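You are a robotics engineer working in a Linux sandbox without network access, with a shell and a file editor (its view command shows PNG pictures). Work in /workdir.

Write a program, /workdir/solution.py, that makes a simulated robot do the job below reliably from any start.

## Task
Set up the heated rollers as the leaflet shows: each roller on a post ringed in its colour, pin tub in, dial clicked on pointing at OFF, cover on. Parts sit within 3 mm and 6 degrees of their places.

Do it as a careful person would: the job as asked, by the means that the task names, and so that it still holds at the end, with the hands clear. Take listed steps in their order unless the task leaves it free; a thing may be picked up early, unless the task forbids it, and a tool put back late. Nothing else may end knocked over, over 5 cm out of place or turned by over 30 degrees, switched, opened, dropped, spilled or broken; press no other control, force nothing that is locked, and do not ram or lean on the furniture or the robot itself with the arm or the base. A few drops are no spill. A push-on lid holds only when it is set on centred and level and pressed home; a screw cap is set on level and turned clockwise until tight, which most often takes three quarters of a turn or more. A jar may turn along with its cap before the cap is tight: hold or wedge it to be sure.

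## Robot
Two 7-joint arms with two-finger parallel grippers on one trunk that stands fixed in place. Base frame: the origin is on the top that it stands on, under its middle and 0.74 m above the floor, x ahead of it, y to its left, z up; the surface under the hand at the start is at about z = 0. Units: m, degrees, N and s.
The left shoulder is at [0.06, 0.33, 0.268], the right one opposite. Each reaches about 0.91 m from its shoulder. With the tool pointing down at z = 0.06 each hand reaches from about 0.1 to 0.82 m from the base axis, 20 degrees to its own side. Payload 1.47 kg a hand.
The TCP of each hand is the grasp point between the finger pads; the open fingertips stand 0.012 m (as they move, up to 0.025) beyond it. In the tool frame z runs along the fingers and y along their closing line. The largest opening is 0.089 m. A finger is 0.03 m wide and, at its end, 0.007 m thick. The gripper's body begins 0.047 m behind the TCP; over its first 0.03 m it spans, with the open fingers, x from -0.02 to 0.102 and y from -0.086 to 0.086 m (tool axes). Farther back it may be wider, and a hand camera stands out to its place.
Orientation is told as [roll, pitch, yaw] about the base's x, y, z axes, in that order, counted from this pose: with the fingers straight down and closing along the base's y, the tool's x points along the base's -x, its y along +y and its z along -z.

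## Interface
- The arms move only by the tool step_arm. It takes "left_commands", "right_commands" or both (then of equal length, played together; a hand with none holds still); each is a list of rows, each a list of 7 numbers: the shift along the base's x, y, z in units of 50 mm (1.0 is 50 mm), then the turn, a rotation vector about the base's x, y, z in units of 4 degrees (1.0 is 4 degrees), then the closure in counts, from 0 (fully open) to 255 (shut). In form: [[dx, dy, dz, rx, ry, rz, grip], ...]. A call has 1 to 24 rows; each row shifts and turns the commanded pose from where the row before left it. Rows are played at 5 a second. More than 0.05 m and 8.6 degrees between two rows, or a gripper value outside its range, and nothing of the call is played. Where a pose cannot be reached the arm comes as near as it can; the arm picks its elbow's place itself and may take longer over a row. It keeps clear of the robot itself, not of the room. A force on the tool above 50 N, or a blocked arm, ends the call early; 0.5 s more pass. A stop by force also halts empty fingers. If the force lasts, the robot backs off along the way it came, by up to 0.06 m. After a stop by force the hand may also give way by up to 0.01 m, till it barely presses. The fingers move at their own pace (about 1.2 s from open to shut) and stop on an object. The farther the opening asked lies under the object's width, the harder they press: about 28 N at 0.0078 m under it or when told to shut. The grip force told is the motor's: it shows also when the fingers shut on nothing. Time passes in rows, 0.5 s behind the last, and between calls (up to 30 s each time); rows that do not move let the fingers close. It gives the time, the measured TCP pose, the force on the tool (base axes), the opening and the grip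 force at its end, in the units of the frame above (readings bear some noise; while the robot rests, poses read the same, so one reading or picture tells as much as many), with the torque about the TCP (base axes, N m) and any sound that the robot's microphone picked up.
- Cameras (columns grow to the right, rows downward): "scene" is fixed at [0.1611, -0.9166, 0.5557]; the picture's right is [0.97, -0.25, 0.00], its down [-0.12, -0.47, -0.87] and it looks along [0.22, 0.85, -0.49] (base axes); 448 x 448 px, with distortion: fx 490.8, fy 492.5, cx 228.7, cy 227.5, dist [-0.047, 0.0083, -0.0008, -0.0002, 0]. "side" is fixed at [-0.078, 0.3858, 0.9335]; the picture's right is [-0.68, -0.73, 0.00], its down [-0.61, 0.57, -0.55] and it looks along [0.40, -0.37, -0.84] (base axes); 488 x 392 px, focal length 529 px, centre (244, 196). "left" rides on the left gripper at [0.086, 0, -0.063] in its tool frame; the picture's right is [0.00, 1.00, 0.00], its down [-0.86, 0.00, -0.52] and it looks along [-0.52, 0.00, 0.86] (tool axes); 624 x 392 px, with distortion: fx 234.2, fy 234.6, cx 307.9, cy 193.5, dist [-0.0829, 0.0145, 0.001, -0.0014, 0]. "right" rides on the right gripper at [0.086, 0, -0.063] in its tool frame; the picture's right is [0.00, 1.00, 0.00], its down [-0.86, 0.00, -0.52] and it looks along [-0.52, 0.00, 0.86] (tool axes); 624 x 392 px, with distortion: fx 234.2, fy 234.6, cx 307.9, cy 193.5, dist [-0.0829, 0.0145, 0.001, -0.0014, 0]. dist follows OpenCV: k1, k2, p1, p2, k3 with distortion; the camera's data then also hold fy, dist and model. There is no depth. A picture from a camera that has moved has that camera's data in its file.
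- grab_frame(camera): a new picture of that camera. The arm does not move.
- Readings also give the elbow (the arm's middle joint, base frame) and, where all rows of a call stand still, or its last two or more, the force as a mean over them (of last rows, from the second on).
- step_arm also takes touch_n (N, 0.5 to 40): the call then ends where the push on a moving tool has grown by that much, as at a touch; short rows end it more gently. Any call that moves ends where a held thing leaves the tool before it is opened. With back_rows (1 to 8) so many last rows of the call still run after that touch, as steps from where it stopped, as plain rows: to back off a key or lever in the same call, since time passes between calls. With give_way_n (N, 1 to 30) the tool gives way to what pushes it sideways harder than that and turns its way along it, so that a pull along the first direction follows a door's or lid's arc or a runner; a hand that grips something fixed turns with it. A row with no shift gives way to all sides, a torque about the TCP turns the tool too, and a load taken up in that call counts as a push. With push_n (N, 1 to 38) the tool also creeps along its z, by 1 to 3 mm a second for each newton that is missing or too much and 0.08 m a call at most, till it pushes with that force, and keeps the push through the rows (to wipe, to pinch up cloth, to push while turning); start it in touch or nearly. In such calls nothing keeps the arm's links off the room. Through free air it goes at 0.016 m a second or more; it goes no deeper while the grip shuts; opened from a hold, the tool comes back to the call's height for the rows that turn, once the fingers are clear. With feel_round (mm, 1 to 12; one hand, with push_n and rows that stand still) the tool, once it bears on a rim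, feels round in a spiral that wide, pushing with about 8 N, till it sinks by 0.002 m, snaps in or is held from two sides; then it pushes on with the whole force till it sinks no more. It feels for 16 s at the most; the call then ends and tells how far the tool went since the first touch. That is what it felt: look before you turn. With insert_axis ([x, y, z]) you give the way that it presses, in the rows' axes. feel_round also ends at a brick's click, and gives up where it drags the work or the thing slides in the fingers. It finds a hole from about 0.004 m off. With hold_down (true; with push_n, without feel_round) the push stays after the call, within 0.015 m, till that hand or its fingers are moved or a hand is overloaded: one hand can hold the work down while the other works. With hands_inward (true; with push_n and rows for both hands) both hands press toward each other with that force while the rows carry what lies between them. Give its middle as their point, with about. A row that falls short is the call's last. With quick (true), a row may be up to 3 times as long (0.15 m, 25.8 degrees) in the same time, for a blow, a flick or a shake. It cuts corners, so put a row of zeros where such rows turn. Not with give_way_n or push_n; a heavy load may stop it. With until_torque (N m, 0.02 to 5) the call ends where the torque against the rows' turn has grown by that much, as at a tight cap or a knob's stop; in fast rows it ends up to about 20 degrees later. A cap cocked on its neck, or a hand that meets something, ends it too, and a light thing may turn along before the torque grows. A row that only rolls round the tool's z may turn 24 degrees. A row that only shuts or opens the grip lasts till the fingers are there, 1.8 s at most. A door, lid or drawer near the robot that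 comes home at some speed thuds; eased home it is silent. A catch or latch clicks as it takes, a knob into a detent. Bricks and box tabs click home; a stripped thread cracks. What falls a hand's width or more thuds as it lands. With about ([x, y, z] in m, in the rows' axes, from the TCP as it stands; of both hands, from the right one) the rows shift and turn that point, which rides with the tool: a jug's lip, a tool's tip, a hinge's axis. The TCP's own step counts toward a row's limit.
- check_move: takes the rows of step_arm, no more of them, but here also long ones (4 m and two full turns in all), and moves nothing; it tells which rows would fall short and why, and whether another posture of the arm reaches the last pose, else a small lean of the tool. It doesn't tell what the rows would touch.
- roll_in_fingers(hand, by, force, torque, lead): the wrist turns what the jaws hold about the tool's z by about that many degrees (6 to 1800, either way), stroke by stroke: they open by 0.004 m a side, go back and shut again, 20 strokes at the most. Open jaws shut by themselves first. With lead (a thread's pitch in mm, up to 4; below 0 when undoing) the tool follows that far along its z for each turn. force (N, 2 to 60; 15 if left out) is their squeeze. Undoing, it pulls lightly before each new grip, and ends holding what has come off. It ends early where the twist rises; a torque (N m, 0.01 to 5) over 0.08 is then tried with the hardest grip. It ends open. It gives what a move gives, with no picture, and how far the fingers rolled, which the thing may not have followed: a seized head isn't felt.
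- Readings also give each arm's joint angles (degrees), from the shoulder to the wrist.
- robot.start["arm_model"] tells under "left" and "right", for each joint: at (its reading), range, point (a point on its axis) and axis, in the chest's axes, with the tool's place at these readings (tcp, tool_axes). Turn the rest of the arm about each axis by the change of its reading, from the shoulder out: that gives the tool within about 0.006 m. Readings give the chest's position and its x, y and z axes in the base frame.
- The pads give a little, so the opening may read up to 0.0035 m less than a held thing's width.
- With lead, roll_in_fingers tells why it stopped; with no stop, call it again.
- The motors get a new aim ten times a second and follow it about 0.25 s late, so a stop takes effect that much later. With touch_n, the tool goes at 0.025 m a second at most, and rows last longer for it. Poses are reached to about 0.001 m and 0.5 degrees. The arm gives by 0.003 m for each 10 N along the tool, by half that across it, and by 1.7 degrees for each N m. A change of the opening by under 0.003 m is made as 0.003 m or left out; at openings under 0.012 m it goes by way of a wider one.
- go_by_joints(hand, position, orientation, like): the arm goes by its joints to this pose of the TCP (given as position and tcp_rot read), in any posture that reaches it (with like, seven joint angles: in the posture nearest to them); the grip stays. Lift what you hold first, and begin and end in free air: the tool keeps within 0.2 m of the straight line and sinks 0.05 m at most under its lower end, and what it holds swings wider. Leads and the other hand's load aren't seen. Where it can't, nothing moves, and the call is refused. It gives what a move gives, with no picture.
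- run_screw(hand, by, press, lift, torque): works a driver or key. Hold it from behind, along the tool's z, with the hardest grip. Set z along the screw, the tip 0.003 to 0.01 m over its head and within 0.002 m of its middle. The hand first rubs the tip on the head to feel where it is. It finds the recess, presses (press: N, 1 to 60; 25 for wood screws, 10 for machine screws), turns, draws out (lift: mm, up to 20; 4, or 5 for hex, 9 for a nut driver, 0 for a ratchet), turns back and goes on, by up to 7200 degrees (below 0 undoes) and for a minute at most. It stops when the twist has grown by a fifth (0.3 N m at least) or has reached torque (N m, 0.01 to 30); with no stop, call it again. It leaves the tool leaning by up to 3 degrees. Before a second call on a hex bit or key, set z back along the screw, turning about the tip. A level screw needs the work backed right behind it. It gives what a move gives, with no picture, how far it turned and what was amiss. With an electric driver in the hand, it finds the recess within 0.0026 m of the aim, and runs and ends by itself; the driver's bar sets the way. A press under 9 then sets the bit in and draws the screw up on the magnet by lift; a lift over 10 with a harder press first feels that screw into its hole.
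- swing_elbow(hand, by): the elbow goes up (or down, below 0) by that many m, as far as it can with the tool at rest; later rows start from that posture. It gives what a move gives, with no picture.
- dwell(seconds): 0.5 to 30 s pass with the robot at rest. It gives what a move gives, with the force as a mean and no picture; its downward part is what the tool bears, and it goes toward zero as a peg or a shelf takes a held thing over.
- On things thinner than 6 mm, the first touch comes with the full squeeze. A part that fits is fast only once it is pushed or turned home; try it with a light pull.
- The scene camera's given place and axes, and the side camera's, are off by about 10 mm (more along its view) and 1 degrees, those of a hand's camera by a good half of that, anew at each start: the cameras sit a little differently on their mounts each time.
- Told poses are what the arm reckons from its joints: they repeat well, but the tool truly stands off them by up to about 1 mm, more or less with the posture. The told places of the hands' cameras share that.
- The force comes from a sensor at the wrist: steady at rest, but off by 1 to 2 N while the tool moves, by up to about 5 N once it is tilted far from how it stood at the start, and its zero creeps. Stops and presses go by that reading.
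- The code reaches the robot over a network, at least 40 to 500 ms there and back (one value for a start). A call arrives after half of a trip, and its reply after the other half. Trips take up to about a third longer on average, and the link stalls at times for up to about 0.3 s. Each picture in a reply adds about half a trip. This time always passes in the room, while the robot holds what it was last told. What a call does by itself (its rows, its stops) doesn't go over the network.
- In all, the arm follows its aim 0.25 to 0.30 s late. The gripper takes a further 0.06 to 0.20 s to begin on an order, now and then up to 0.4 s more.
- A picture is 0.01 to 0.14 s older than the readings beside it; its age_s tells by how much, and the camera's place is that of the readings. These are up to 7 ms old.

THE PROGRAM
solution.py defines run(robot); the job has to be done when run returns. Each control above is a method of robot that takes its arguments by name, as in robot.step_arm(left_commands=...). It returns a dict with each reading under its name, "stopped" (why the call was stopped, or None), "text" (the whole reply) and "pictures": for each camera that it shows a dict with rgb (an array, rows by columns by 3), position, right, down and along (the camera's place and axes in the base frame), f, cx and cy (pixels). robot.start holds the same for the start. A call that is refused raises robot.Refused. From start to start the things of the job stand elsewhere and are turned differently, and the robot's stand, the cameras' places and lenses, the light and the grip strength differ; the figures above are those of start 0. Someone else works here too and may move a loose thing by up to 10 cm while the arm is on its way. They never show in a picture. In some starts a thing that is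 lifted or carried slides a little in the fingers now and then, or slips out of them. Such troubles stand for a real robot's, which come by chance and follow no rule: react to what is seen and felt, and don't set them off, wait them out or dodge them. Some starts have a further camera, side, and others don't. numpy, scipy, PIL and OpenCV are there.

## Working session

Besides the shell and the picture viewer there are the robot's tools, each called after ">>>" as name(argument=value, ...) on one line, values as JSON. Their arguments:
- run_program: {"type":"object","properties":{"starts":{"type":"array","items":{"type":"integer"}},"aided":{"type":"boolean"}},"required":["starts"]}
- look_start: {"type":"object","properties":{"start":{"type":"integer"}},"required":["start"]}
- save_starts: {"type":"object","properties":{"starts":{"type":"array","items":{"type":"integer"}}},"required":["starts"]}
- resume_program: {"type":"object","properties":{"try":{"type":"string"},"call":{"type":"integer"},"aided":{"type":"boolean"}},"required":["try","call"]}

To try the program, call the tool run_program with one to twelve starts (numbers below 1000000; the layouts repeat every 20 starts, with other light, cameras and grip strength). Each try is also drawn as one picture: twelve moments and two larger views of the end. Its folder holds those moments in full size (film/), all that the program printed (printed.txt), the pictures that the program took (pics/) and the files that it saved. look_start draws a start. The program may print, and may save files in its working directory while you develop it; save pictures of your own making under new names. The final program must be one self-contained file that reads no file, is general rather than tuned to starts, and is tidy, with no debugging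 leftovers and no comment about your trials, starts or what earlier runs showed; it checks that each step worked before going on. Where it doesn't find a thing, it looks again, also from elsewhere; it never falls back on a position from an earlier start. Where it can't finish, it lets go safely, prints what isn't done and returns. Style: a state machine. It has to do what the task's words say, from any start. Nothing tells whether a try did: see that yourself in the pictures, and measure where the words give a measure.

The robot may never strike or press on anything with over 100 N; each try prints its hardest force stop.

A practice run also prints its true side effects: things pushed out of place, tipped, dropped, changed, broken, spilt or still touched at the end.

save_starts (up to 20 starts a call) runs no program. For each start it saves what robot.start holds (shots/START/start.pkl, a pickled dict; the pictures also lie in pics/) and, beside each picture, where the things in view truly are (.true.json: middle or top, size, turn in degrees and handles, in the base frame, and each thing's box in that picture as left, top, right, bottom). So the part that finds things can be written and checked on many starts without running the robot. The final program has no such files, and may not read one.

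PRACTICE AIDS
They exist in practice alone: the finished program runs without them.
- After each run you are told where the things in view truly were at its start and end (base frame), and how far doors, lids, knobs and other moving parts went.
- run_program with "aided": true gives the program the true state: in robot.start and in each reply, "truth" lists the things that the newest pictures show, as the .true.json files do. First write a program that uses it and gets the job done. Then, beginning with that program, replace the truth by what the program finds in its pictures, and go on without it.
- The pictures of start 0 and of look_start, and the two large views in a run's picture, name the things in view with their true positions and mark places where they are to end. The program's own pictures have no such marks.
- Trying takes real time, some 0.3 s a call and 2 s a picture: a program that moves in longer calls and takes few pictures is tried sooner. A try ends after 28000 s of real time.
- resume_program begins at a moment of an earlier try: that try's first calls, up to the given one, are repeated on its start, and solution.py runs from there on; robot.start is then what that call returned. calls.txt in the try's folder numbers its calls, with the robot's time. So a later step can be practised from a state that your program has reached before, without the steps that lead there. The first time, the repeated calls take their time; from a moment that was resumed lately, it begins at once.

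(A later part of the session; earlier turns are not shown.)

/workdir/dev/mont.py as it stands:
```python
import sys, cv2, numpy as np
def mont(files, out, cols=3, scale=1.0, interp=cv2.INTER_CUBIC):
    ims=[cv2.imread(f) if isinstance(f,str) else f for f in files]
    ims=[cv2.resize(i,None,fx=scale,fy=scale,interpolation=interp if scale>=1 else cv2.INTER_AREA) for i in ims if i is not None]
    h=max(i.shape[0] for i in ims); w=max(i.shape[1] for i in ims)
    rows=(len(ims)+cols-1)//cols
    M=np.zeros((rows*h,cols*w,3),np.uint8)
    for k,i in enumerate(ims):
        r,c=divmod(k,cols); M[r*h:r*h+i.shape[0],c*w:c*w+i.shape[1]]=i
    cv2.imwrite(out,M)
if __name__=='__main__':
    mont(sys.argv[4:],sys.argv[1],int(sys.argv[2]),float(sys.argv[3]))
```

```bash
cd /workdir/dev; cat src/75_plan.py debug.py off.py build.py
```

```text
# ---------------------------------------------------------------- planning

ROLLS = [Pose(R=turn(UP * np.radians(15 * k))) for k in range(24)]
ALL_HEADINGS = np.radians(np.arange(0, 360, 30))
SLACK, HOVER, CLEAR_HEIGHT = 0.010, 0.05, 0.155


@lru_cache(maxsize=None)
def holds(kind):
    """The ways to hold such a part, the surest first: each a cost and the tool's pose in the part's frame."""
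    tip, found = tip_reach(kind.width), []
    line = np.outer(np.arange(kind.grip_low + 0.0005, kind.height, 0.001), UP)
    body = np.concatenate([solid.skin(0.008) for solid in kind.solids(Pose())])
    for tilt in range(-135, 181, 15):
        R = turn(Y_AXIS * np.radians(tilt)) @ TOOL_DOWN
        sine, cosine = np.abs(R[[0, 2], 2])
        # The shallower bites let the pads' corners pass the axis of a lying part and yet stay off the table.
        dips = [kind.radius - 0.0035] * int(sine > 0.4) + [0.0055] * int(sine > 0.8)
        for dip, bite in [(1, 0.010)] + [(dip, (dip - 0.016 * cosine) / sine) for dip in dips]:
            ways = []
            for anchor in line[::-1]:
                hold = Pose(anchor + R[:, 2] * (bite - tip), R)
                x, _, z = hold.local(line).T
                touching = line[(np.abs(x) < 0.013) & (z < tip - 0.002) & (z > tip - 0.038), 2]
                lowest = hold.at(UP * tip)[2] - 0.016 * sine
                if (len(touching) >= 6 and (abs(tilt) >= 90 or lowest > kind.grip_low + 0.003)
                        and distances(PALM_SOLIDS, hold.local(body)).min() > 0.006):
                    depth = kind.height - touching.mean()
                    ways.append((abs(tilt) / 30 + 0.7 * (tilt < 0) + 0.1 * max(0, 20 - len(touching))
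                                 + 20 * max(0, depth - 0.010) + 0.7 * (dip < 0.006), hold))
            found += sorted(ways, key=lambda way: way[0])[:1] + ways[len(ways) // 2:][:len(ways) > 20]
    return sorted(found, key=lambda way: way[0])


def load_balls(kind, hold):
    """The hand's balls together with some that cover the part in it."""
    solid = kind.solids(hold.inverse())[0]
    half = solid.half if isinstance(solid, Box) else solid.half[[0, 0, 1]]
    counts = np.ceil(half / half.min()).astype(int)
    middles = solid.pose.at(grid(*[(2 * np.arange(n) + 1 - n) * h / n for h, n in zip(half, counts)]))
    return np.r_[HAND_BALLS, np.c_[middles, np.full(len(middles), 1.3 * half.min())]]


def hover_over(tool):
    """The tool drawn back from a part, upward and square to the fingers' closing line."""
    across = tool.R[:, 1]
    return tool.shifted(HOVER * unit(UP - across * across[2]))


def raised(tool, kind=None, hold=None):
    """The tool lifted till neither the hand nor the part that it holds can meet the parts on the table."""
    points = [gripper_skin(50)] + [solid.corners() for solid in (kind.solids(hold.inverse()) if kind else [])]
    return tool.shifted(UP * max(0, CLEAR_HEIGHT - tool.at(np.concatenate(points))[:, 2].min()))


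def end_view_poses(part, screens):
    """Yields lists of tool poses from which the camera sees an end of the part, the best views first."""
    ends = [(part.pose.at(UP * z), sign * part.pose.axis) for sign, z in ((1, part.kind.height), (-1, 0))]
    for distance, lift in ((0.26, 0.9), (0.33, 0.8), (0.3, 1.4)):
        for end, outward in (end for end in ends if end[1][2] > -0.3):
            eyes = [end + distance * unit(outward + lift * UP + aside * np.cross(UP, outward)) for aside in (0, 0.5, -0.5)]
            eyes = [eye for eye in eyes if not any(crosses(solid, end[None], eye, 0.004)[0] for solid in screens)]
            if eyes:
                yield [tool for eye in eyes for tool in view_poses(eye, end, ALL_HEADINGS)]


class Contact:
    """The tool's pose where it takes or leaves a part, and the pose and the posture high above it."""

    def __init__(self, tool, top, posture, cost):
        self.tool, self.top, self.posture, self.cost = tool, top, posture, cost


class Plan:
    """An arm takes the part at the contact, with the tool at hold in the part's frame, and brings it to the goal."""

    def __init__(self, part, arm, hold, contact, goal, cost):
        self.part, self.arm, self.hold, self.contact, self.goal, self.cost = part, arm, hold, contact, goal, cost


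class Planner:
    """Finds how to move one part among everything else."""

    def __init__(self, world, part, robot_parts, shunned):
        """robot_parts tells for each arm what of the robot is in its way; shunned, which tool poses have failed."""
        self.world, self.part, self.kind, self.robot_parts, self.shunned = world, part, part.kind, robot_parts, shunned
        self.floor = [TABLE] + world.boards + heater_solids(world.heater)[:1]
        self.solids = world.furnishings + heater_solids(world.heater)[1:] + world.part_solids(part) + [BACK_WALL]
        width = round(self.kind.width * 1000)
        closed = gripper_skin(width)
        self.skin = np.r_[gripper_skin(width + round(SLACK * 1000)), closed[closed[:, 2] > 0.015]]

    def open_above(self, pose):
        """Whether no loose part lies over this pose or in it."""
        others = [solid for other in self.world.parts if other is not self.part and not other.seat for solid in other.solids()]
        return distances(others, pose.at(self.kind.core) + np.arange(0, 0.1, 0.01)[:, None, None] * UP).min() > 0

    def hand_room(self, tool, arm):
        """The least gap round the hand on its way down to the tool pose; -1 if it comes too near the floor."""
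        if abs(tool.R[2, 1]) > 0.42 or tool.axis[2] > 0.1:
            return -1
        if any(np.linalg.norm(tool.step_to(failed) / np.repeat([0.02, 0.4], 3)) < 1 for failed in self.shunned[arm]):
            return -1
        skin = tool.at(self.skin)
        if distances(self.floor, skin[skin[:, 2] < BODY_TOP + 0.003]).min(initial=1) < 0.0023:
            return -1
        back = hover_over(tool).p - tool.p
        gap = 0.012
        for shift in (0 * back, 0.4 * back, back, back + 0.05 * UP, back + 0.1 * UP):
            if gap > 0:
                gap = min(gap, distances(self.solids + self.robot_parts[arm], skin + shift, 0.012).min())
        return gap

    def contacts(self, arm, hold, pose, rolls):
        """The best contact for each of these rolls of the hold about the part at this pose."""
        tools = [pose @ ROLLS[roll] @ hold for roll in rolls]
        gaps = np.array([self.hand_room(tool, arm) for tool in tools])
        usable = np.flatnonzero(gaps > 0.002)
        if not len(usable):
            return {}
        owner, q = arm.chain.postures(np.array([tools[i].p for i in usable]), np.array([tools[i].R for i in usable]))
        if not len(q):
            return {}
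        owner = usable[owner]
        hovers = [hover_over(tool) for tool in tools]
        tops = {i: raised(hovers[i], self.kind, hold) for i in usable}
        solids = self.solids + self.robot_parts[arm] + self.floor
        strain = arm.chain.strain(q)
        q, low_gap = arm.chain.follow(q, np.array([hovers[i].p - tools[i].p for i in owner]), solids)
        q, high_gap = arm.chain.follow(q, np.array([tops[i].p - hovers[i].p for i in owner]), solids)
        gap = np.minimum(low_gap, high_gap)
        cost = (np.maximum(strain, arm.chain.strain(q)) + 2 * (1 - gaps[owner] / 0.012) ** 2 + 2 * ramp(gap, 0.03, 0)
                + 0.1 * np.abs(q - arm.posture).max(1))
        found = {}
        for k in np.argsort(cost):
            if gap[k] > 0.005:
                found.setdefault(rolls[owner[k]], Contact(tools[owner[k]], tops[owner[k]], q[k], cost[k]))
        return found

    def plan(self, arms, goals):
        """The best way to take the part and bring it to one of the goals; None if there is none."""
        if not self.open_above(self.part.pose):
            return None
        goals, best = [goal for goal in goals if self.open_above(goal.pose)], None
        for hold_cost, hold in holds(self.kind):
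            if best and best.cost < hold_cost + 1.2:
                break
            for arm in arms:
                takes = self.contacts(arm, hold, self.part.pose, self.kind.grips)
                for goal in goals if takes else ():
                    leaves = self.contacts(arm, hold, goal.pose, self.kind.grips)
                    pairs = [(hold_cost + take.cost + leaves[(roll + k) % 24].cost, roll)
                             for roll, take in takes.items() for k in self.kind.alike if (roll + k) % 24 in leaves]
                    if pairs:
                        cost, roll = min(pairs)
                        if not best or cost < best.cost:
                            best = Plan(self.part, arm, ROLLS[roll] @ hold, takes[roll], goal, cost)
                        break
                if best and best.cost < hold_cost + 2:
                    break
        return best


import pickle, time, sys, traceback
_log=open('log.txt','w'); _n=[0]; _clock=[0.0]
np.set_printoptions(precision=4,suppress=True,linewidth=200)
def log(*a):
    print('[%.0f]'%_clock[0],*a,file=_log,flush=True)
STATES=[n for n in list(vars(Job))[list(vars(Job)).index('clear_table_top'):] if not n.startswith('__')]
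_look=Arm.look
def look(self,*a,**k):
    v=_look(self,*a,**k); _n[0]+=1
    pic=dict(rgb=v.rgb,position=v.told.p,right=v.told.R[:,0],down=v.told.R[:,1],along=v.told.R[:,2],f=v.focal[0],fy=v.focal[1],cx=v.centre[0],cy=v.centre[1],dist=v.dist)
    pickle.dump(dict(pic=pic,side=self.side,tool=(v.tool.p,v.tool.R),opening=v.opening,posture=self.posture,correction=v.camera.correction),open('w%03d.pkl'%_n[0],'wb'))
    log('LOOK',_n[0],self.side,sys._getframe(1).f_code.co_name); return v
Arm.look=look
class Spy:
    def __init__(s,r): s._r=r; s.start=r.start; s.Refused=r.Refused
    def __getattr__(s,name):
        f=getattr(s._r,name)
        def call(**k):
            try: r=f(**k)
            except s.Refused as e: log('REFUSED',name,k if name=='go_by_joints' else '',e); raise
            _clock[0]=r.get('clock',_clock[0])
            if 'truth' in r and name=='grab_frame': pickle.dump(r['truth'],open('t%03d.pkl'%(_n[0]+1),'wb'))
            side=k.get('hand') or ('left' if 'left_commands' in k else 'right')
            if name=='check_move':
                if any('short' in x for x in r): log('check',r['text'][:300])
            elif name!='grab_frame':
                rows=k.get(side+'_commands',[]); o={a:b for a,b in k.items() if a not in(side+'_commands','hand','position','orientation','like')}
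                extra={a:b for a,b in r.items() if not a.startswith(('left_','right_','chest','head')) and a not in('text','pictures','truth','clock','stopped','stops so far') and 'allow' not in a}
                if name=='go_by_joints': extra['like_off']=round(float(np.abs(np.array(k['like'])-r[side+'_joint angles']).max()),1)
                if name=='go_by_joints' or np.abs(np.array(rows)[:,:6]).max()>0 or o or extra or rows[0][6]!=getattr(Spy,'g',0):
                    log(' ',name[:4],side[0],len(rows),o or '',r[side+'_position'],r[side+'_tcp_rot'],'F',r[side+'_contact_force'],'w',r[side+'_gripper_width'],np.round(r[side+'_joint angles']).astype(int).tolist() if name=='go_by_joints' else '',r['stopped'] or '',extra or '')
                if rows: Spy.g=rows[0][6]
            return r
        return call
_run=run
def run(robot):
    try: _run(Spy(robot))
    except Exception: log(traceback.format_exc()); raise
def dump(job,name):
    w=job.world; P=lambda p:p and (p.p,p.R); B=lambda b:(P(b.pose),b.half)
    S=lambda p:(_KINDS.index(p.kind),P(p.pose),p.kind.seats.index(p.seat) if p.seat else None,p.sure)
    pl=job.plan
    pickle.dump(dict(heater=P(w.heater),furn=[B(b) for b in w.furnishings],boards=[B(b) for b in w.boards],spots=w.spots,parts=[S(p) for p in w.parts],
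      arms=[(a.posture,P(a.pose),a.opening) for a in job.arms],arm=job.arms.index(job.arm),holding=job.holding,
      plan=pl and dict(part=w.parts.index(pl.part) if pl.part in w.parts else None,arm=job.arms.index(pl.arm),hold=P(pl.hold),tool=P(pl.contact.tool),top=P(pl.contact.top),posture=pl.contact.posture,goal=S(pl.goal))),open(name+'.pkl','wb'))
_k=[0]; _KINDS=list(KINDS)
def _wrap(name):
    f=getattr(Job,name)
    def g(self):
        _k[0]+=1; dump(self,'s%03d'%_k[0]); log('STATE',name,'s%03d'%_k[0]); return f(self)
    g.__name__=name; setattr(Job,name,g)
for _name in STATES: _wrap(_name)
import glob,pickle,sys,os,json,time
_d=os.path.dirname(os.path.abspath(__file__))
for _f in sorted(glob.glob(_d+'/src/*.py')): exec(compile(open(_f).read(),_f,'exec'),globals())
sys.path.insert(0,_d)
from mont import mont
def robot_solids(A): return [MAST]+[x for a in A for x in a.column()]
Arm.solids=Arm.links
np.set_printoptions(precision=4,suppress=True,linewidth=170)
def load(run,pat='v*.pkl'):
    D=[pickle.load(open(f,'rb')) for f in sorted(glob.glob(run+'/'+pat))]
    cams={}
    for c in('left','right'):
        p=[d['pic'] for d in D if d.get('cam','right')==c]
        if p: cams[c]=Camera(neutral_gain(p[:1]))
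    V=[]
    for d in D:
        c=d.get('cam','right'); r=d['read']
        tool=Pose(r[c+'_position'],Rotation.from_euler('xyz',r[c+'_tcp_rot'],degrees=True).as_matrix()@TOOL_DOWN)
        v=View(d['pic'],cams[c],tool,r[c+'_gripper_width']); v.side=c; v.d=d; V.append(v)
    return V
def truth(start):
    T=[]
    for c in('scene','left','right','side'):
        for t in json.load(open(f'/workdir/shots/{start%20}/pics/000_{c}.true.json'))['things']:
            if not any(u['name']==t['name'] and u['centre']==t['centre'] for u in T): T.append(t)
    return T
def draw(v,pts,k=2,im=None,col=(0,255,0)):
    if im is None: im=cv2.resize(v.rgb[...,::-1],None,fx=k,fy=k,interpolation=cv2.INTER_CUBIC)
    for u in v.project(np.reshape(pts,(-1,3))):
        if np.abs(u).max()<2000: cv2.circle(im,tuple(np.round(((u+0.5)*k-0.5)*16).astype(int).tolist()),14,col,-1,cv2.LINE_AA,4)
    return im
def calibrated(run,start):
    """survey run -> views with calibrated cameras, heater pose"""
    V=load('/workdir/runs/'+run); f=f'/workdir/dev/cal2_{run}.pkl'
    if os.path.exists(f): c=pickle.load(open(f,'rb'))
    else:
        c={}
        for W in (V[:5],V[10:15]):
            fit=calibrate(W[0].camera,W,spot_heater(W[:1]))
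            c[W[0].side]=(W[0].camera.correction,fit.pose.p,fit.pose.R)
        pickle.dump(c,open(f,'wb'))
    for v in V: v.camera.correction=c[v.side][0]; v.camera.calibrated=True
    return V,{k:Pose(*x[1:]) for k,x in c.items()},c
def rect(v,frame,lo,hi,z,px=0.0002):
    xs=np.arange(lo[0],hi[0],px); ys=np.arange(hi[1],lo[1],-px)
    X,Y=np.meshgrid(xs,ys); P=frame.at(np.stack([X,Y,np.full_like(X,z)],-1))
    u=v.project(P).astype(np.float32)
    return cv2.remap(v.rgb[...,::-1].copy(),u,None,cv2.INTER_CUBIC)
def crop(v,pts,k=4,pad=15,gain=1.0):
    pts=np.reshape(pts,(-1,3)); u=v.project(pts)
    im=cv2.resize(np.clip(v.rgb[...,::-1]*gain,0,255).astype(np.uint8),None,fx=k,fy=k,interpolation=cv2.INTER_CUBIC)
    im=draw(v,pts,k,im); lo=np.maximum(0,(u.min(0)-pad)*k).astype(int); hi=np.maximum(lo+4,((u.max(0)+pad)*k)).astype(int)
    im=im[lo[1]:hi[1],lo[0]:hi[0]]
    return im if im.size else np.zeros((4,4,3),np.uint8)
def wire(b,step=0.005):
    P=[]
    for i in range(3):
        for s in grid((-1,1),(-1,1)):
            t=np.linspace(-1,1,int(2*b.half[i]/step)+2); q=np.zeros((len(t),3)); q[:,i]=t; q[:,[(i+1)%3,(i+2)%3]]=s; P.append(q*b.half)
    return b.pose.at(np.concatenate(P))
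class Fake:
    class Refused(Exception): pass
    def __init__(s,n): s.start=pickle.load(open(f'/workdir/shots/{n%20}/start.pkl','rb'))
def loadw(run,first=1,last=999,cams=None):
    V=[]; cams={} if cams is None else cams; st=int(run.split('start')[1])%20; r=Fake(st); A={s:Arm(r,s) for s in('left','right')}
    for f in sorted(glob.glob(f'/workdir/runs/{run}/w*.pkl'))[first-1:last]:
        d=pickle.load(open(f,'rb')); c=d['side']
        if c not in cams: cams[c]=Camera(neutral_gain([d['pic']]))
        A[c].posture=d['posture']
        v=View(d['pic'],cams[c],Pose(*d['tool']),d['opening'],robot_solids(A.values())+A[c].solids()[:6]); v.side=c; v.d=d; V.append(v)
    return V
def surveyed(run):
    """-> views (calibrated), heater pose"""
    if run.startswith('004'):
        V,H,c=calibrated(run,0); st=int(run.split('start')[1]); r=Fake(st); A={s:Arm(r,s) for s in('left','right')}
        for v in V:
            A[v.side].posture=np.radians(v.d['read'][v.side+'_joint angles']); v.links=robot_solids(A.values())+A[v.side].solids()[:6]; v.cache={}
        return V,H['left']
    V=loadw(run,1,18); f=f'/workdir/dev/cal2_{run}.pkl'
    if os.path.exists(f): c=pickle.load(open(f,'rb'))
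    else:
        c={}
        for side in('right','left'):
            W=[v for v in V if v.side==side][:5]
            fit=calibrate(W[0].camera,W,spot_heater(W[:1]))
            c[side]=(W[0].camera.correction,fit.pose.p,fit.pose.R); print(run,side,'support',fit.support)
        pickle.dump(c,open(f,'wb'))
    for v in V: v.camera.correction=c[v.side][0]; v.camera.calibrated=True
    return V,Pose(*c['left'][1:])
RUNS=['004_start0','005_start1','004_start2','005_start3','005_start4','004_start5','004_start14']
def log(*a): print(*a)
def loadn(run,n):
    d=pickle.load(open(f'/workdir/runs/{run}/w{int(n):03d}.pkl','rb')); first=[pickle.load(open(f,'rb')) for f in sorted(glob.glob(f'/workdir/runs/{run}/w*.pkl'))[:14]]
    cam=Camera(neutral_gain([[x for x in first if x['side']==d['side']][0]['pic']])); cam.correction=d['correction']; cam.calibrated=True
    v=View(d['pic'],cam,Pose(*d['tool']),d['opening']); v.side=d['side']; v.d=d; return v
def show_edges(v,pose,outlines,solids=(),reach=3,k=4,pad=15,gain=1.0):
    O=outlines(pose.local(v.eye().p)); pts=pose.at(np.concatenate([o.points for o in O])); e=Edges(v,pose,O,reach,solids)
    im=cv2.resize(np.clip(v.rgb[...,::-1]*gain,0,255).astype(np.uint8),None,fx=k,fy=k,interpolation=cv2.INTER_CUBIC)
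    seen=v.sees(pts,solids); draw(v,pts[~seen],k,im,(255,0,0)); draw(v,pts[seen],k,im,(0,255,255))
    m=e.misfit(pose); u=v.project(pose.at(e.points))
    for a,b in zip(u,u-m[:,None]*e.normals): cv2.circle(im,tuple(np.round(((b+0.5)*k-0.5)*16).astype(int).tolist()),28,(0,255,0),-1,cv2.LINE_AA,4)
    u=v.project(pts); lo=np.maximum(0,(u.min(0)-pad)*k).astype(int); hi=((u.max(0)+pad)*k).astype(int)
    return im[lo[1]:hi[1],lo[0]:hi[0]]
def restore(run,n):
    d=pickle.load(open(f'/workdir/runs/{run}/s{int(n):03d}.pkl','rb')); job=Job(Fake(int(run.split('start')[1]))); w=job.world
    P=lambda p:p and Pose(*p); B=lambda b:Box(P(b[0]),-b[1],b[1]); S=lambda s:Part(KINDS[s[0]],P(s[1]),None if s[2] is None else KINDS[s[0]].seats[s[2]],s[3])
    w.heater,w.furnishings,w.boards,w.spots,w.parts=P(d['heater']),[B(b) for b in d['furn']],[B(b) for b in d['boards']],d['spots'],[S(s) for s in d['parts']]
    for a,(q,p,o) in zip(job.arms,d['arms']): a.posture,a.pose,a.opening=q,P(p),o
    job.arm,job.holding=job.arms[d['arm']],d['holding']; pl=d['plan']
    if pl and pl['part'] is not None: job.plan=Plan(w.parts[pl['part']],job.arms[pl['arm']],P(pl['hold']),Contact(P(pl['tool']),P(pl['top']),pl['posture'],0),S(pl['goal']),0)
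    return job
phi=lambda h:np.sign(h.R[2,0]+1e-6)*degrees_between(-h.axis,UP)
def survey_views(run,last=18):
    V=loadw(run,1,last)
    for v in V: v.camera.correction=[x for x in V if x.side==v.side][-1].d['correction']; v.camera.calibrated=True
    return V
import sys,glob
out=''.join(open(f).read() for f in sorted(glob.glob('/workdir/dev/src/*.py'))).rstrip()+'\n'
for extra in sys.argv[1:]: out+='\n\n'+open('/workdir/dev/'+extra).read()
open('/workdir/solution.py','w').write(out); compile(out,'solution.py','exec'); print(len(out.splitlines()),'lines')
```

```bash
cd /workdir/dev; cat src/80_job.py
```

```text
# ---------------------------------------------------------------- the job

MOST_STEPS, MOST_TROUBLES, MOST_INSERTIONS = 500, 14, 3
OVER_ROLLERS, ARMS_APART = 0.128, 0.04
ANY_PART = Box(Pose(), (0, -1, 0), (0.7, 1, 0.125))
SLIDES = grid(span(0.009, 0.001), [0], span(0.009, 0.001), [0], np.radians(span(18, 1.5)), [0])


class Job:
    """The state machine. Each state is a method that returns the next one; Trouble in any leads to recover."""

    def __init__(self, robot):
        self.arms = [Arm(robot, "right"), Arm(robot, "left")]
        self.world = World()
        self.arm, self.plan, self.doubtful, self.holding = self.arms[0], None, None, False
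        self.shunned = {arm: [] for arm in self.arms}
        self.surveys, self.troubles, self.insertions = 0, 0, 0
        self.inspected = self.confused = False

    def run(self):
        state = self.clear_table_top
        for _ in range(MOST_STEPS):
            try:
                state = state()
            except Trouble as trouble:
                print(f"{state.__name__}: {trouble}")
                log('TROUBLE', trouble)
                self.troubles += 1
                state = self.recover if self.troubles <= MOST_TROUBLES else None
            if not state:
                break
        self.finish()

    # ---- moving and looking

    def other(self, arm):
        return self.arms[self.arms[0] is arm]

    def stand(self, arm):
        """The robot's fixed parts, as wide as this arm has to keep off them."""
        return [MAST] + arm.column(OWN_KEEP_OUT) + self.other(arm).column(OTHER_KEEP_OUT)

    def obstacles(self, arm, things=ANY_CLUTTER):
        return self.stand(arm) + self.other(arm).links(ARMS_APART) + [TABLE, BACK_WALL, ANY_PART] + things

    def planner(self, part):
        return Planner(self.world, part, {arm: self.stand(arm) for arm in self.arms}, self.shunned)

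    def look(self):
        arm, other = self.arm, self.other(self.arm)
        return arm.look([MAST] + arm.column() + arm.links()[:FOREARM.stop] + other.column() + other.links())

    def look_from(self, eye, target, headings=ALL_HEADINGS):
        """A list with the view from there; an empty one if the camera can't get there."""
        reached = self.arm.swing_to_any(view_poses(eye, target, headings), self.obstacles(self.arm))
        return [self.look()] if reached else []

    def park(self, arm):
        place = np.array([0.33, 0.55 * np.sign(arm.chain.shoulder[1]), 0.36])
        tools = [Pose(place, roll.R @ TOOL_DOWN) for roll in ROLLS[::3]]
        if np.linalg.norm(arm.pose.p - place) > 0.02 and not arm.swing_to_any(tools, self.obstacles(arm)):
            raise Trouble(f"the {arm.side} arm finds no way aside")

    def use(self, arm):
        self.park(self.other(arm))
        self.arm = arm

    def withdraw(self):
        """Lift the hand, with what it holds, clear of everything on the table."""
        load = (self.plan.part.kind, self.plan.hold) if self.holding else ()
        if raised(self.arm.pose, *load).p[2] > self.arm.pose.p[2] + 0.003:
            self.arm.move(hover_over(self.arm.pose), 0.012)
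            self.arm.move(raised(self.arm.pose, *load))

    def reach_over(self, contact, things, hand_balls):
        """Swing to the top of a contact. Tells whether the robot would go down from there; if not, it is shunned."""
        arm = self.arm
        if (arm.swing(contact.posture, contact.top, self.obstacles(arm, things), hand_balls)
                and arm.can_move(hover_over(contact.tool), contact.tool)):
            return True
        self.shunned[arm].append(contact.tool)
        log('SHUN')
        return False

    def view_heater(self):
        """Look at the heater from all round and learn where it is; the first time, also how the camera sits."""
        arm, world, shift = self.arm, self.world, 0.4 * self.surveys
        side = np.sign(arm.chain.shoulder[1])
        eye = np.array([0.33, 0.05 * side, 0.46]) + 0.06 * np.sin([shift, 2 * shift, 0])
        views = self.look_from(eye, (0.31, 0, 0), np.radians([180, 170, 190, 0]))
        if not views:
            raise Trouble("there is no way to look at the heater")
        screens = [solid for part in world.parts if part.seat and part.kind is not COVER for solid in part.solids()]
        guesses = [pose for pose in (world.heater, spot_heater(views)) if pose]
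        if not guesses:
            raise Trouble("the heater is not to be seen")
        pose = guesses[-1]
        if arm.camera.calibrated:
            fits = [fit_heater(guess, views, FLAT_SPREAD, screens) for guess in guesses]
            pose = max(fits, key=lambda fit: fit.support).pose
        for angle in side * (np.radians(135 + 90 * np.arange(4)) + shift):
            eye = pose.p + 0.07 * np.array([np.cos(angle), np.sin(angle), 0]) + 0.33 * UP
            views += self.look_from(eye, pose.p + 0.04 * UP, angle + np.radians([0, -15, 15, -30, 30]))
        if arm.camera.calibrated:
            fit = fit_heater(pose, views, FLAT_SPREAD, screens)
        else:
            fit = calibrate(arm.camera, views, pose)
            if fit.support < 0.7 or len(views) < 3:
                arm.camera = None
                raise Trouble("the pictures of the heater do not agree")
        log('heater', fit.pose.p, fit.pose.R[:2, 0], fit.support, arm.camera.correction)
        if fit.support > 0.4:
            world.place_heater(fit.pose)
        return views

    def view_side(self):
        """Look over this arm's half of the table, from other places each time."""
        side, views = np.sign(self.arm.chain.shoulder[1]), []
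        middle = np.array([0.33, (0.30, 0.38, 0.24)[self.surveys % 3] * side, 0])
        for offset in circle(4) @ turn(UP * 0.5 * self.surveys) * (0.17, 0.24 * side, 0):
            views += self.look_from(middle + offset + 0.40 * UP, middle + 0.3 * offset)
        return views

    # ---- the part in the hand

    def still_held(self):
        return abs(self.arm.opening - self.plan.part.kind.width) < 0.0045

    def measure_hold(self):
        """Learn from a new view how the part sits in the fingers; it may have slid. Gives the view."""
        plan, kind, view = self.plan, self.plan.part.kind, self.look()
        if not self.still_held():
            raise Trouble(f"the {kind.name} has slipped out")
        pose, pads = view.tool @ plan.hold.inverse(), plan.hold @ Pose(UP * 0.012)
        firm = Fit(pose, kind.outlines, [view], [6e-4, 2e-4, 4e-4, 0.003, 0.008, 0.003], pivot=pads)
        slid = search(pose, kind.outlines, [view], SLIDES, pivot=pads)
        slid = Fit(slid, kind.outlines, [view], [0.002, 2e-4, 0.002, 0.003, 0.04, 0.003], (), (3, 2, 2), pads)
        pose = slid.pose if slid.hits.sum() > firm.hits.sum() + 0.12 * firm.expected.sum() else firm.pose
        for name, fit in (('firm', firm), ('slid', slid)):
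            d = (view.tool.inverse() @ fit.pose @ pads), plan.hold.inverse() @ pads
            d = d[1].step_to(d[0])
            log('hold', name, '*' * (fit.pose is pose), fit.hits, fit.expected, (d[:3] * 1000).round(1), np.degrees(d[3:]).round(1))
        if kind is DIAL:
            marked = DIAL.find_mark(pose, [view], ())
            log('mark', marked and np.degrees(pose.step_to(marked)[3:]))
            pose = marked or pose
        plan.hold = pose.inverse() @ view.tool
        if kind.top_evidence(pose, [view], ()) < -0.8:
            raise Trouble(f"the {kind.name} is held upside down")
        return view

    def measure_heater(self, view):
        held = self.plan.part.kind.solids(view.tool @ self.plan.hold.inverse())
        screens = self.world.part_solids(self.plan.part) + held * (self.plan.part.kind is not COVER)
        fit = fit_heater(self.world.heater, [view], [0.002, 0.002, 2e-4, 1e-3, 1e-3, 0.005], screens)
        d = self.world.heater.step_to(fit.pose)
        log('heater sup %.2f' % fit.support, fit.expected, d[:3] * 1000, np.degrees(d[3:]))
        if fit.support < 0.4:
            return False
        self.world.place_heater(fit.pose)
        return True

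    def tool_over_goal(self, height):
        return (self.world.heater @ self.plan.goal.seat).shifted(UP * height) @ self.plan.hold

    def height_over_goal(self):
        return self.arm.pose.p[2] - self.tool_over_goal(0).p[2]

    def nearest_arms(self, part):
        return sorted(self.arms, key=lambda arm: np.linalg.norm(arm.chain.shoulder - part.pose.p))

    def plan_for(self, parts, goals):
        """A plan that brings one of these parts to one of its goals, or None."""
        for part in parts:
            plan = self.planner(part).plan(self.nearest_arms(part), goals(part))
            if plan:
                h = plan.hold
                log('PLAN', part.kind.name, part.pose.p, 'tilt %.0f' % part.pose.tilt, plan.arm.side, 'phi %.0f' % (np.sign(h.R[2, 0] + 1e-6) * degrees_between(-h.axis, UP)), 'cost %.1f' % plan.cost, 'seat' if plan.goal.seat else plan.goal.pose.p)
                return plan
        return None

    # ---- states

    def clear_table_top(self):
        for arm in self.arms:
            if arm.pose.p[2] < 0.33:
                arm.move(arm.pose.shifted(UP * (0.33 - arm.pose.p[2])))
        return self.survey

    def survey(self):
        """Find the heater, what sits on it, and everything else on the table."""
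        world, views = self.world, []
        try:
            for arm in sorted(self.arms, key=lambda arm: arm is not self.arm):
                self.use(arm)
                new_camera = arm.camera is None
                own = self.view_heater() if new_camera or not views else []
                own += self.view_side()
                if new_camera:
                    world.place_heater(calibrate(arm.camera, own, world.heater).pose)
                views += own
        finally:
            self.surveys += 1
        world.forget_loose()
        world.check_seats(views)
        world.find_loose(views)
        self.inspected, self.confused = True, False
        return self.choose

    def inspect(self):
        """See from all round that what was put on the heater sits right."""
        self.inspected = self.world.check_seats(self.view_heater())
        if not self.inspected:
            raise Trouble("something does not sit right on the heater")
        return self.choose

    def choose(self):
        """Plan the next move: a part to its seat, else to a handier place, else a neighbour out of its way."""
        world = self.world
        kind = next((kind for kind in KINDS if world.seat_goals(kind)), None)
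        if kind in (COVER, None) and not self.inspected:
            return self.inspect
        if not kind:
            return None
        parts = sorted(world.loose(kind), key=lambda part: part.pose.tilt)
        if not parts:
            raise Trouble(f"no {kind.name} is to be seen")
        self.plan = self.plan_for([part for part in parts if part.sure], lambda part: world.seat_goals(kind))
        if not self.plan and not all(part.sure for part in parts):
            self.doubtful = next(part for part in parts if not part.sure)
            return self.examine
        self.plan = (self.plan or self.plan_for(parts, lambda part: world.spot_goals(part, False))
                     or self.plan_for(parts, lambda part: world.spot_goals(part, True))
                     or self.plan_for(world.neighbours(parts), lambda part: world.spot_goals(part, part.pose.tilt > 60)))
        if not self.plan:
            for failed in self.shunned.values():
                failed.clear()
            raise Trouble(f"no {kind.name} can be reached")
        return self.approach

    def examine(self):
        """Look at the ends of a part whose top has not been seen yet, till it is clear which way up it is."""
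        part, kind, screens, views = self.doubtful, self.doubtful.kind, self.world.screens(self.doubtful), []
        self.use(self.nearest_arms(part)[0])
        for tools in end_view_poses(part, screens):
            if self.arm.swing_to_any(tools, self.obstacles(self.arm, self.world.solids())):
                views.append(self.look())
                fits = [refit_part(kind, way, views, screens) for way in kind.ways_up(part.pose)]
                evidence = [kind.top_evidence(fit.pose, views, screens) for fit in fits]
                log('examine', np.round(evidence, 2), [round(fit.support, 2) for fit in fits])
                if fits[np.argmax(evidence)].support > 0.4:
                    part.pose = fits[np.argmax(evidence)].pose
                    if max(evidence) > 0.5:
                        break
        part.sure = True
        return self.choose

    def approach(self):
        """Bring the open hand over the part and see exactly where it is."""
        plan, part, kind, arm = self.plan, self.plan.part, self.plan.part.kind, self.plan.arm
        self.use(arm)
        arm.grip(kind.width + SLACK)
        if not self.reach_over(plan.contact, self.world.solids(), HAND_BALLS):
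            return self.choose
        arm.move(hover_over(plan.contact.tool))
        view, screens = self.look(), self.world.screens(part)
        fit = refit_part(kind, part.pose, [view], screens)
        d = part.pose.step_to(fit.pose)
        evidence = kind.top_evidence(fit.pose, [view], screens)
        log('refit sup %.2f' % fit.support, fit.expected, d[:3] * 1000, np.degrees(d[3:]), 'ev %.1f' % evidence)
        if fit.support < 0.4:
            raise Trouble(f"the {kind.name} is no longer where it was")
        if evidence < -0.6:
            part.pose = kind.ways_up(fit.pose)[-1]
            self.withdraw()
            return self.choose
        part.pose = fit.pose
        marked = kind is DIAL and DIAL.find_mark(fit.pose, [view], screens)
        if marked:
            log('mark', np.degrees(fit.pose.step_to(marked)[3:]))
            plan.hold, part.pose = marked.inverse() @ fit.pose @ plan.hold, marked
        return self.grasp

    def grasp(self):
        arm, kind = self.arm, self.plan.part.kind
        tool = self.plan.part.pose @ self.plan.hold
        self.inspected = self.inspected and kind is COVER
        arm.move(hover_over(tool))
        arm.feel(tool, 4)
        if np.linalg.norm(arm.pose.p - tool.p) > 0.0025:
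            self.shunned[arm].append(tool)
            raise Trouble(f"the fingers met something on their way to the {kind.name}")
        arm.grip(0)
        if not self.still_held():
            self.shunned[arm].append(tool)
            raise Trouble(f"the fingers did not close on the {kind.name}")
        self.holding, self.insertions = True, 0
        self.withdraw()
        return self.carry

    def carry(self):
        plan, arm, kind = self.plan, self.arm, self.plan.part.kind
        contacts = self.planner(plan.part).contacts(arm, plan.hold, plan.goal.pose, kind.alike)
        for roll, contact in list(contacts.items())[:8]:
            if self.reach_over(contact, self.world.solids(plan.part), load_balls(kind, plan.hold)):
                plan.hold = ROLLS[roll] @ plan.hold
                return self.align if plan.goal.seat else self.set_aside
        raise Trouble(f"there is no way to carry the {kind.name}")

    def align(self):
        """Come down over the seat in steps, each time seeing where the part and the heater are."""
        kind, seat = self.plan.part.kind, self.plan.goal.seat
        heights = (OVER_ROLLERS - seat.p[2], kind.mouth + 0.008)
        for height in heights[min(self.insertions, 1):]:
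            self.arm.move(self.tool_over_goal(height), 0.015)
            self.measure_heater(self.measure_hold())
        self.arm.move(self.tool_over_goal(kind.mouth + 0.005))
        return self.insert

    def insert(self):
        """Lower the part by touch till it is home; if it catches on a rim, feel round for the way in."""
        arm, kind = self.arm, self.plan.part.kind
        self.insertions += 1
        self.inspected = False
        if not arm.feel(self.tool_over_goal(max(0.001, kind.mouth - 0.010)), 12, 0.0015):
            arm.feel(self.tool_over_goal(-0.002), 8, 0.003)
        log('height', self.height_over_goal())
        if kind is DIAL:
            self.look()
            arm.feel(self.tool_over_goal(-0.012), 25, 0.001)
            log('height', self.height_over_goal(), arm.text)
        if self.height_over_goal() > 0.004:
            self.look()
            arm.stay(3, push_n=10, feel_round=5, insert_axis=[0, 0, -1])
            log('height', self.height_over_goal(), arm.text)
        if self.height_over_goal() < 0.004:
            return self.release
        arm.move(arm.pose.shifted(UP * (kind.mouth + 0.008 - self.height_over_goal())), 0.004)
        if self.insertions == MOST_INSERTIONS:
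            raise Trouble(f"the {kind.name} does not go home")
        return self.align

    def set_aside(self):
        plan, arm = self.plan, self.arm
        arm.move(hover_over(plan.goal.pose @ plan.hold))
        self.measure_hold()
        tool = plan.goal.pose @ plan.hold
        arm.move(hover_over(tool))
        arm.feel(tool.shifted(-0.003 * UP), 3)
        return self.release

    def release(self):
        part, goal = self.plan.part, self.plan.goal
        self.arm.grip(part.kind.width + SLACK)
        self.holding = False
        part.seat, part.pose = goal.seat, self.world.heater @ goal.seat if goal.seat else goal.pose
        self.withdraw()
        if self.confused:
            return self.survey
        return self.inspect if goal.seat and not self.world.is_seated(part, [self.look()]) else self.choose

    def recover(self):
        """Get the hand empty and clear of the table, then look everything over."""
        arm, self.confused = self.arm, True
        arm.stay(3)
        self.holding = self.holding and self.still_held()
        if not self.holding and self.plan:
            arm.grip(max(arm.opening, self.plan.part.kind.width + SLACK))
        self.withdraw()
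        return self.put_back if self.holding else self.survey

    def put_back(self):
        """Find a free place for the part in the hand."""
        plan, world = self.plan, self.world
        planner = self.planner(plan.part)
        for goal in world.spot_goals(plan.part, False) + world.spot_goals(plan.part, True) + [plan.part]:
            if planner.contacts(self.arm, plan.hold, goal.pose, plan.part.kind.alike):
                plan.goal = goal
                return self.carry
        raise Trouble(f"there is no place for the {plan.part.kind.name}")

    def finish(self):
        for arm in self.arms:
            self.park(arm)
        print("left:", [kind.name for kind in KINDS for _ in self.world.seat_goals(kind)])


def run(robot):
    Job(robot).run()
```

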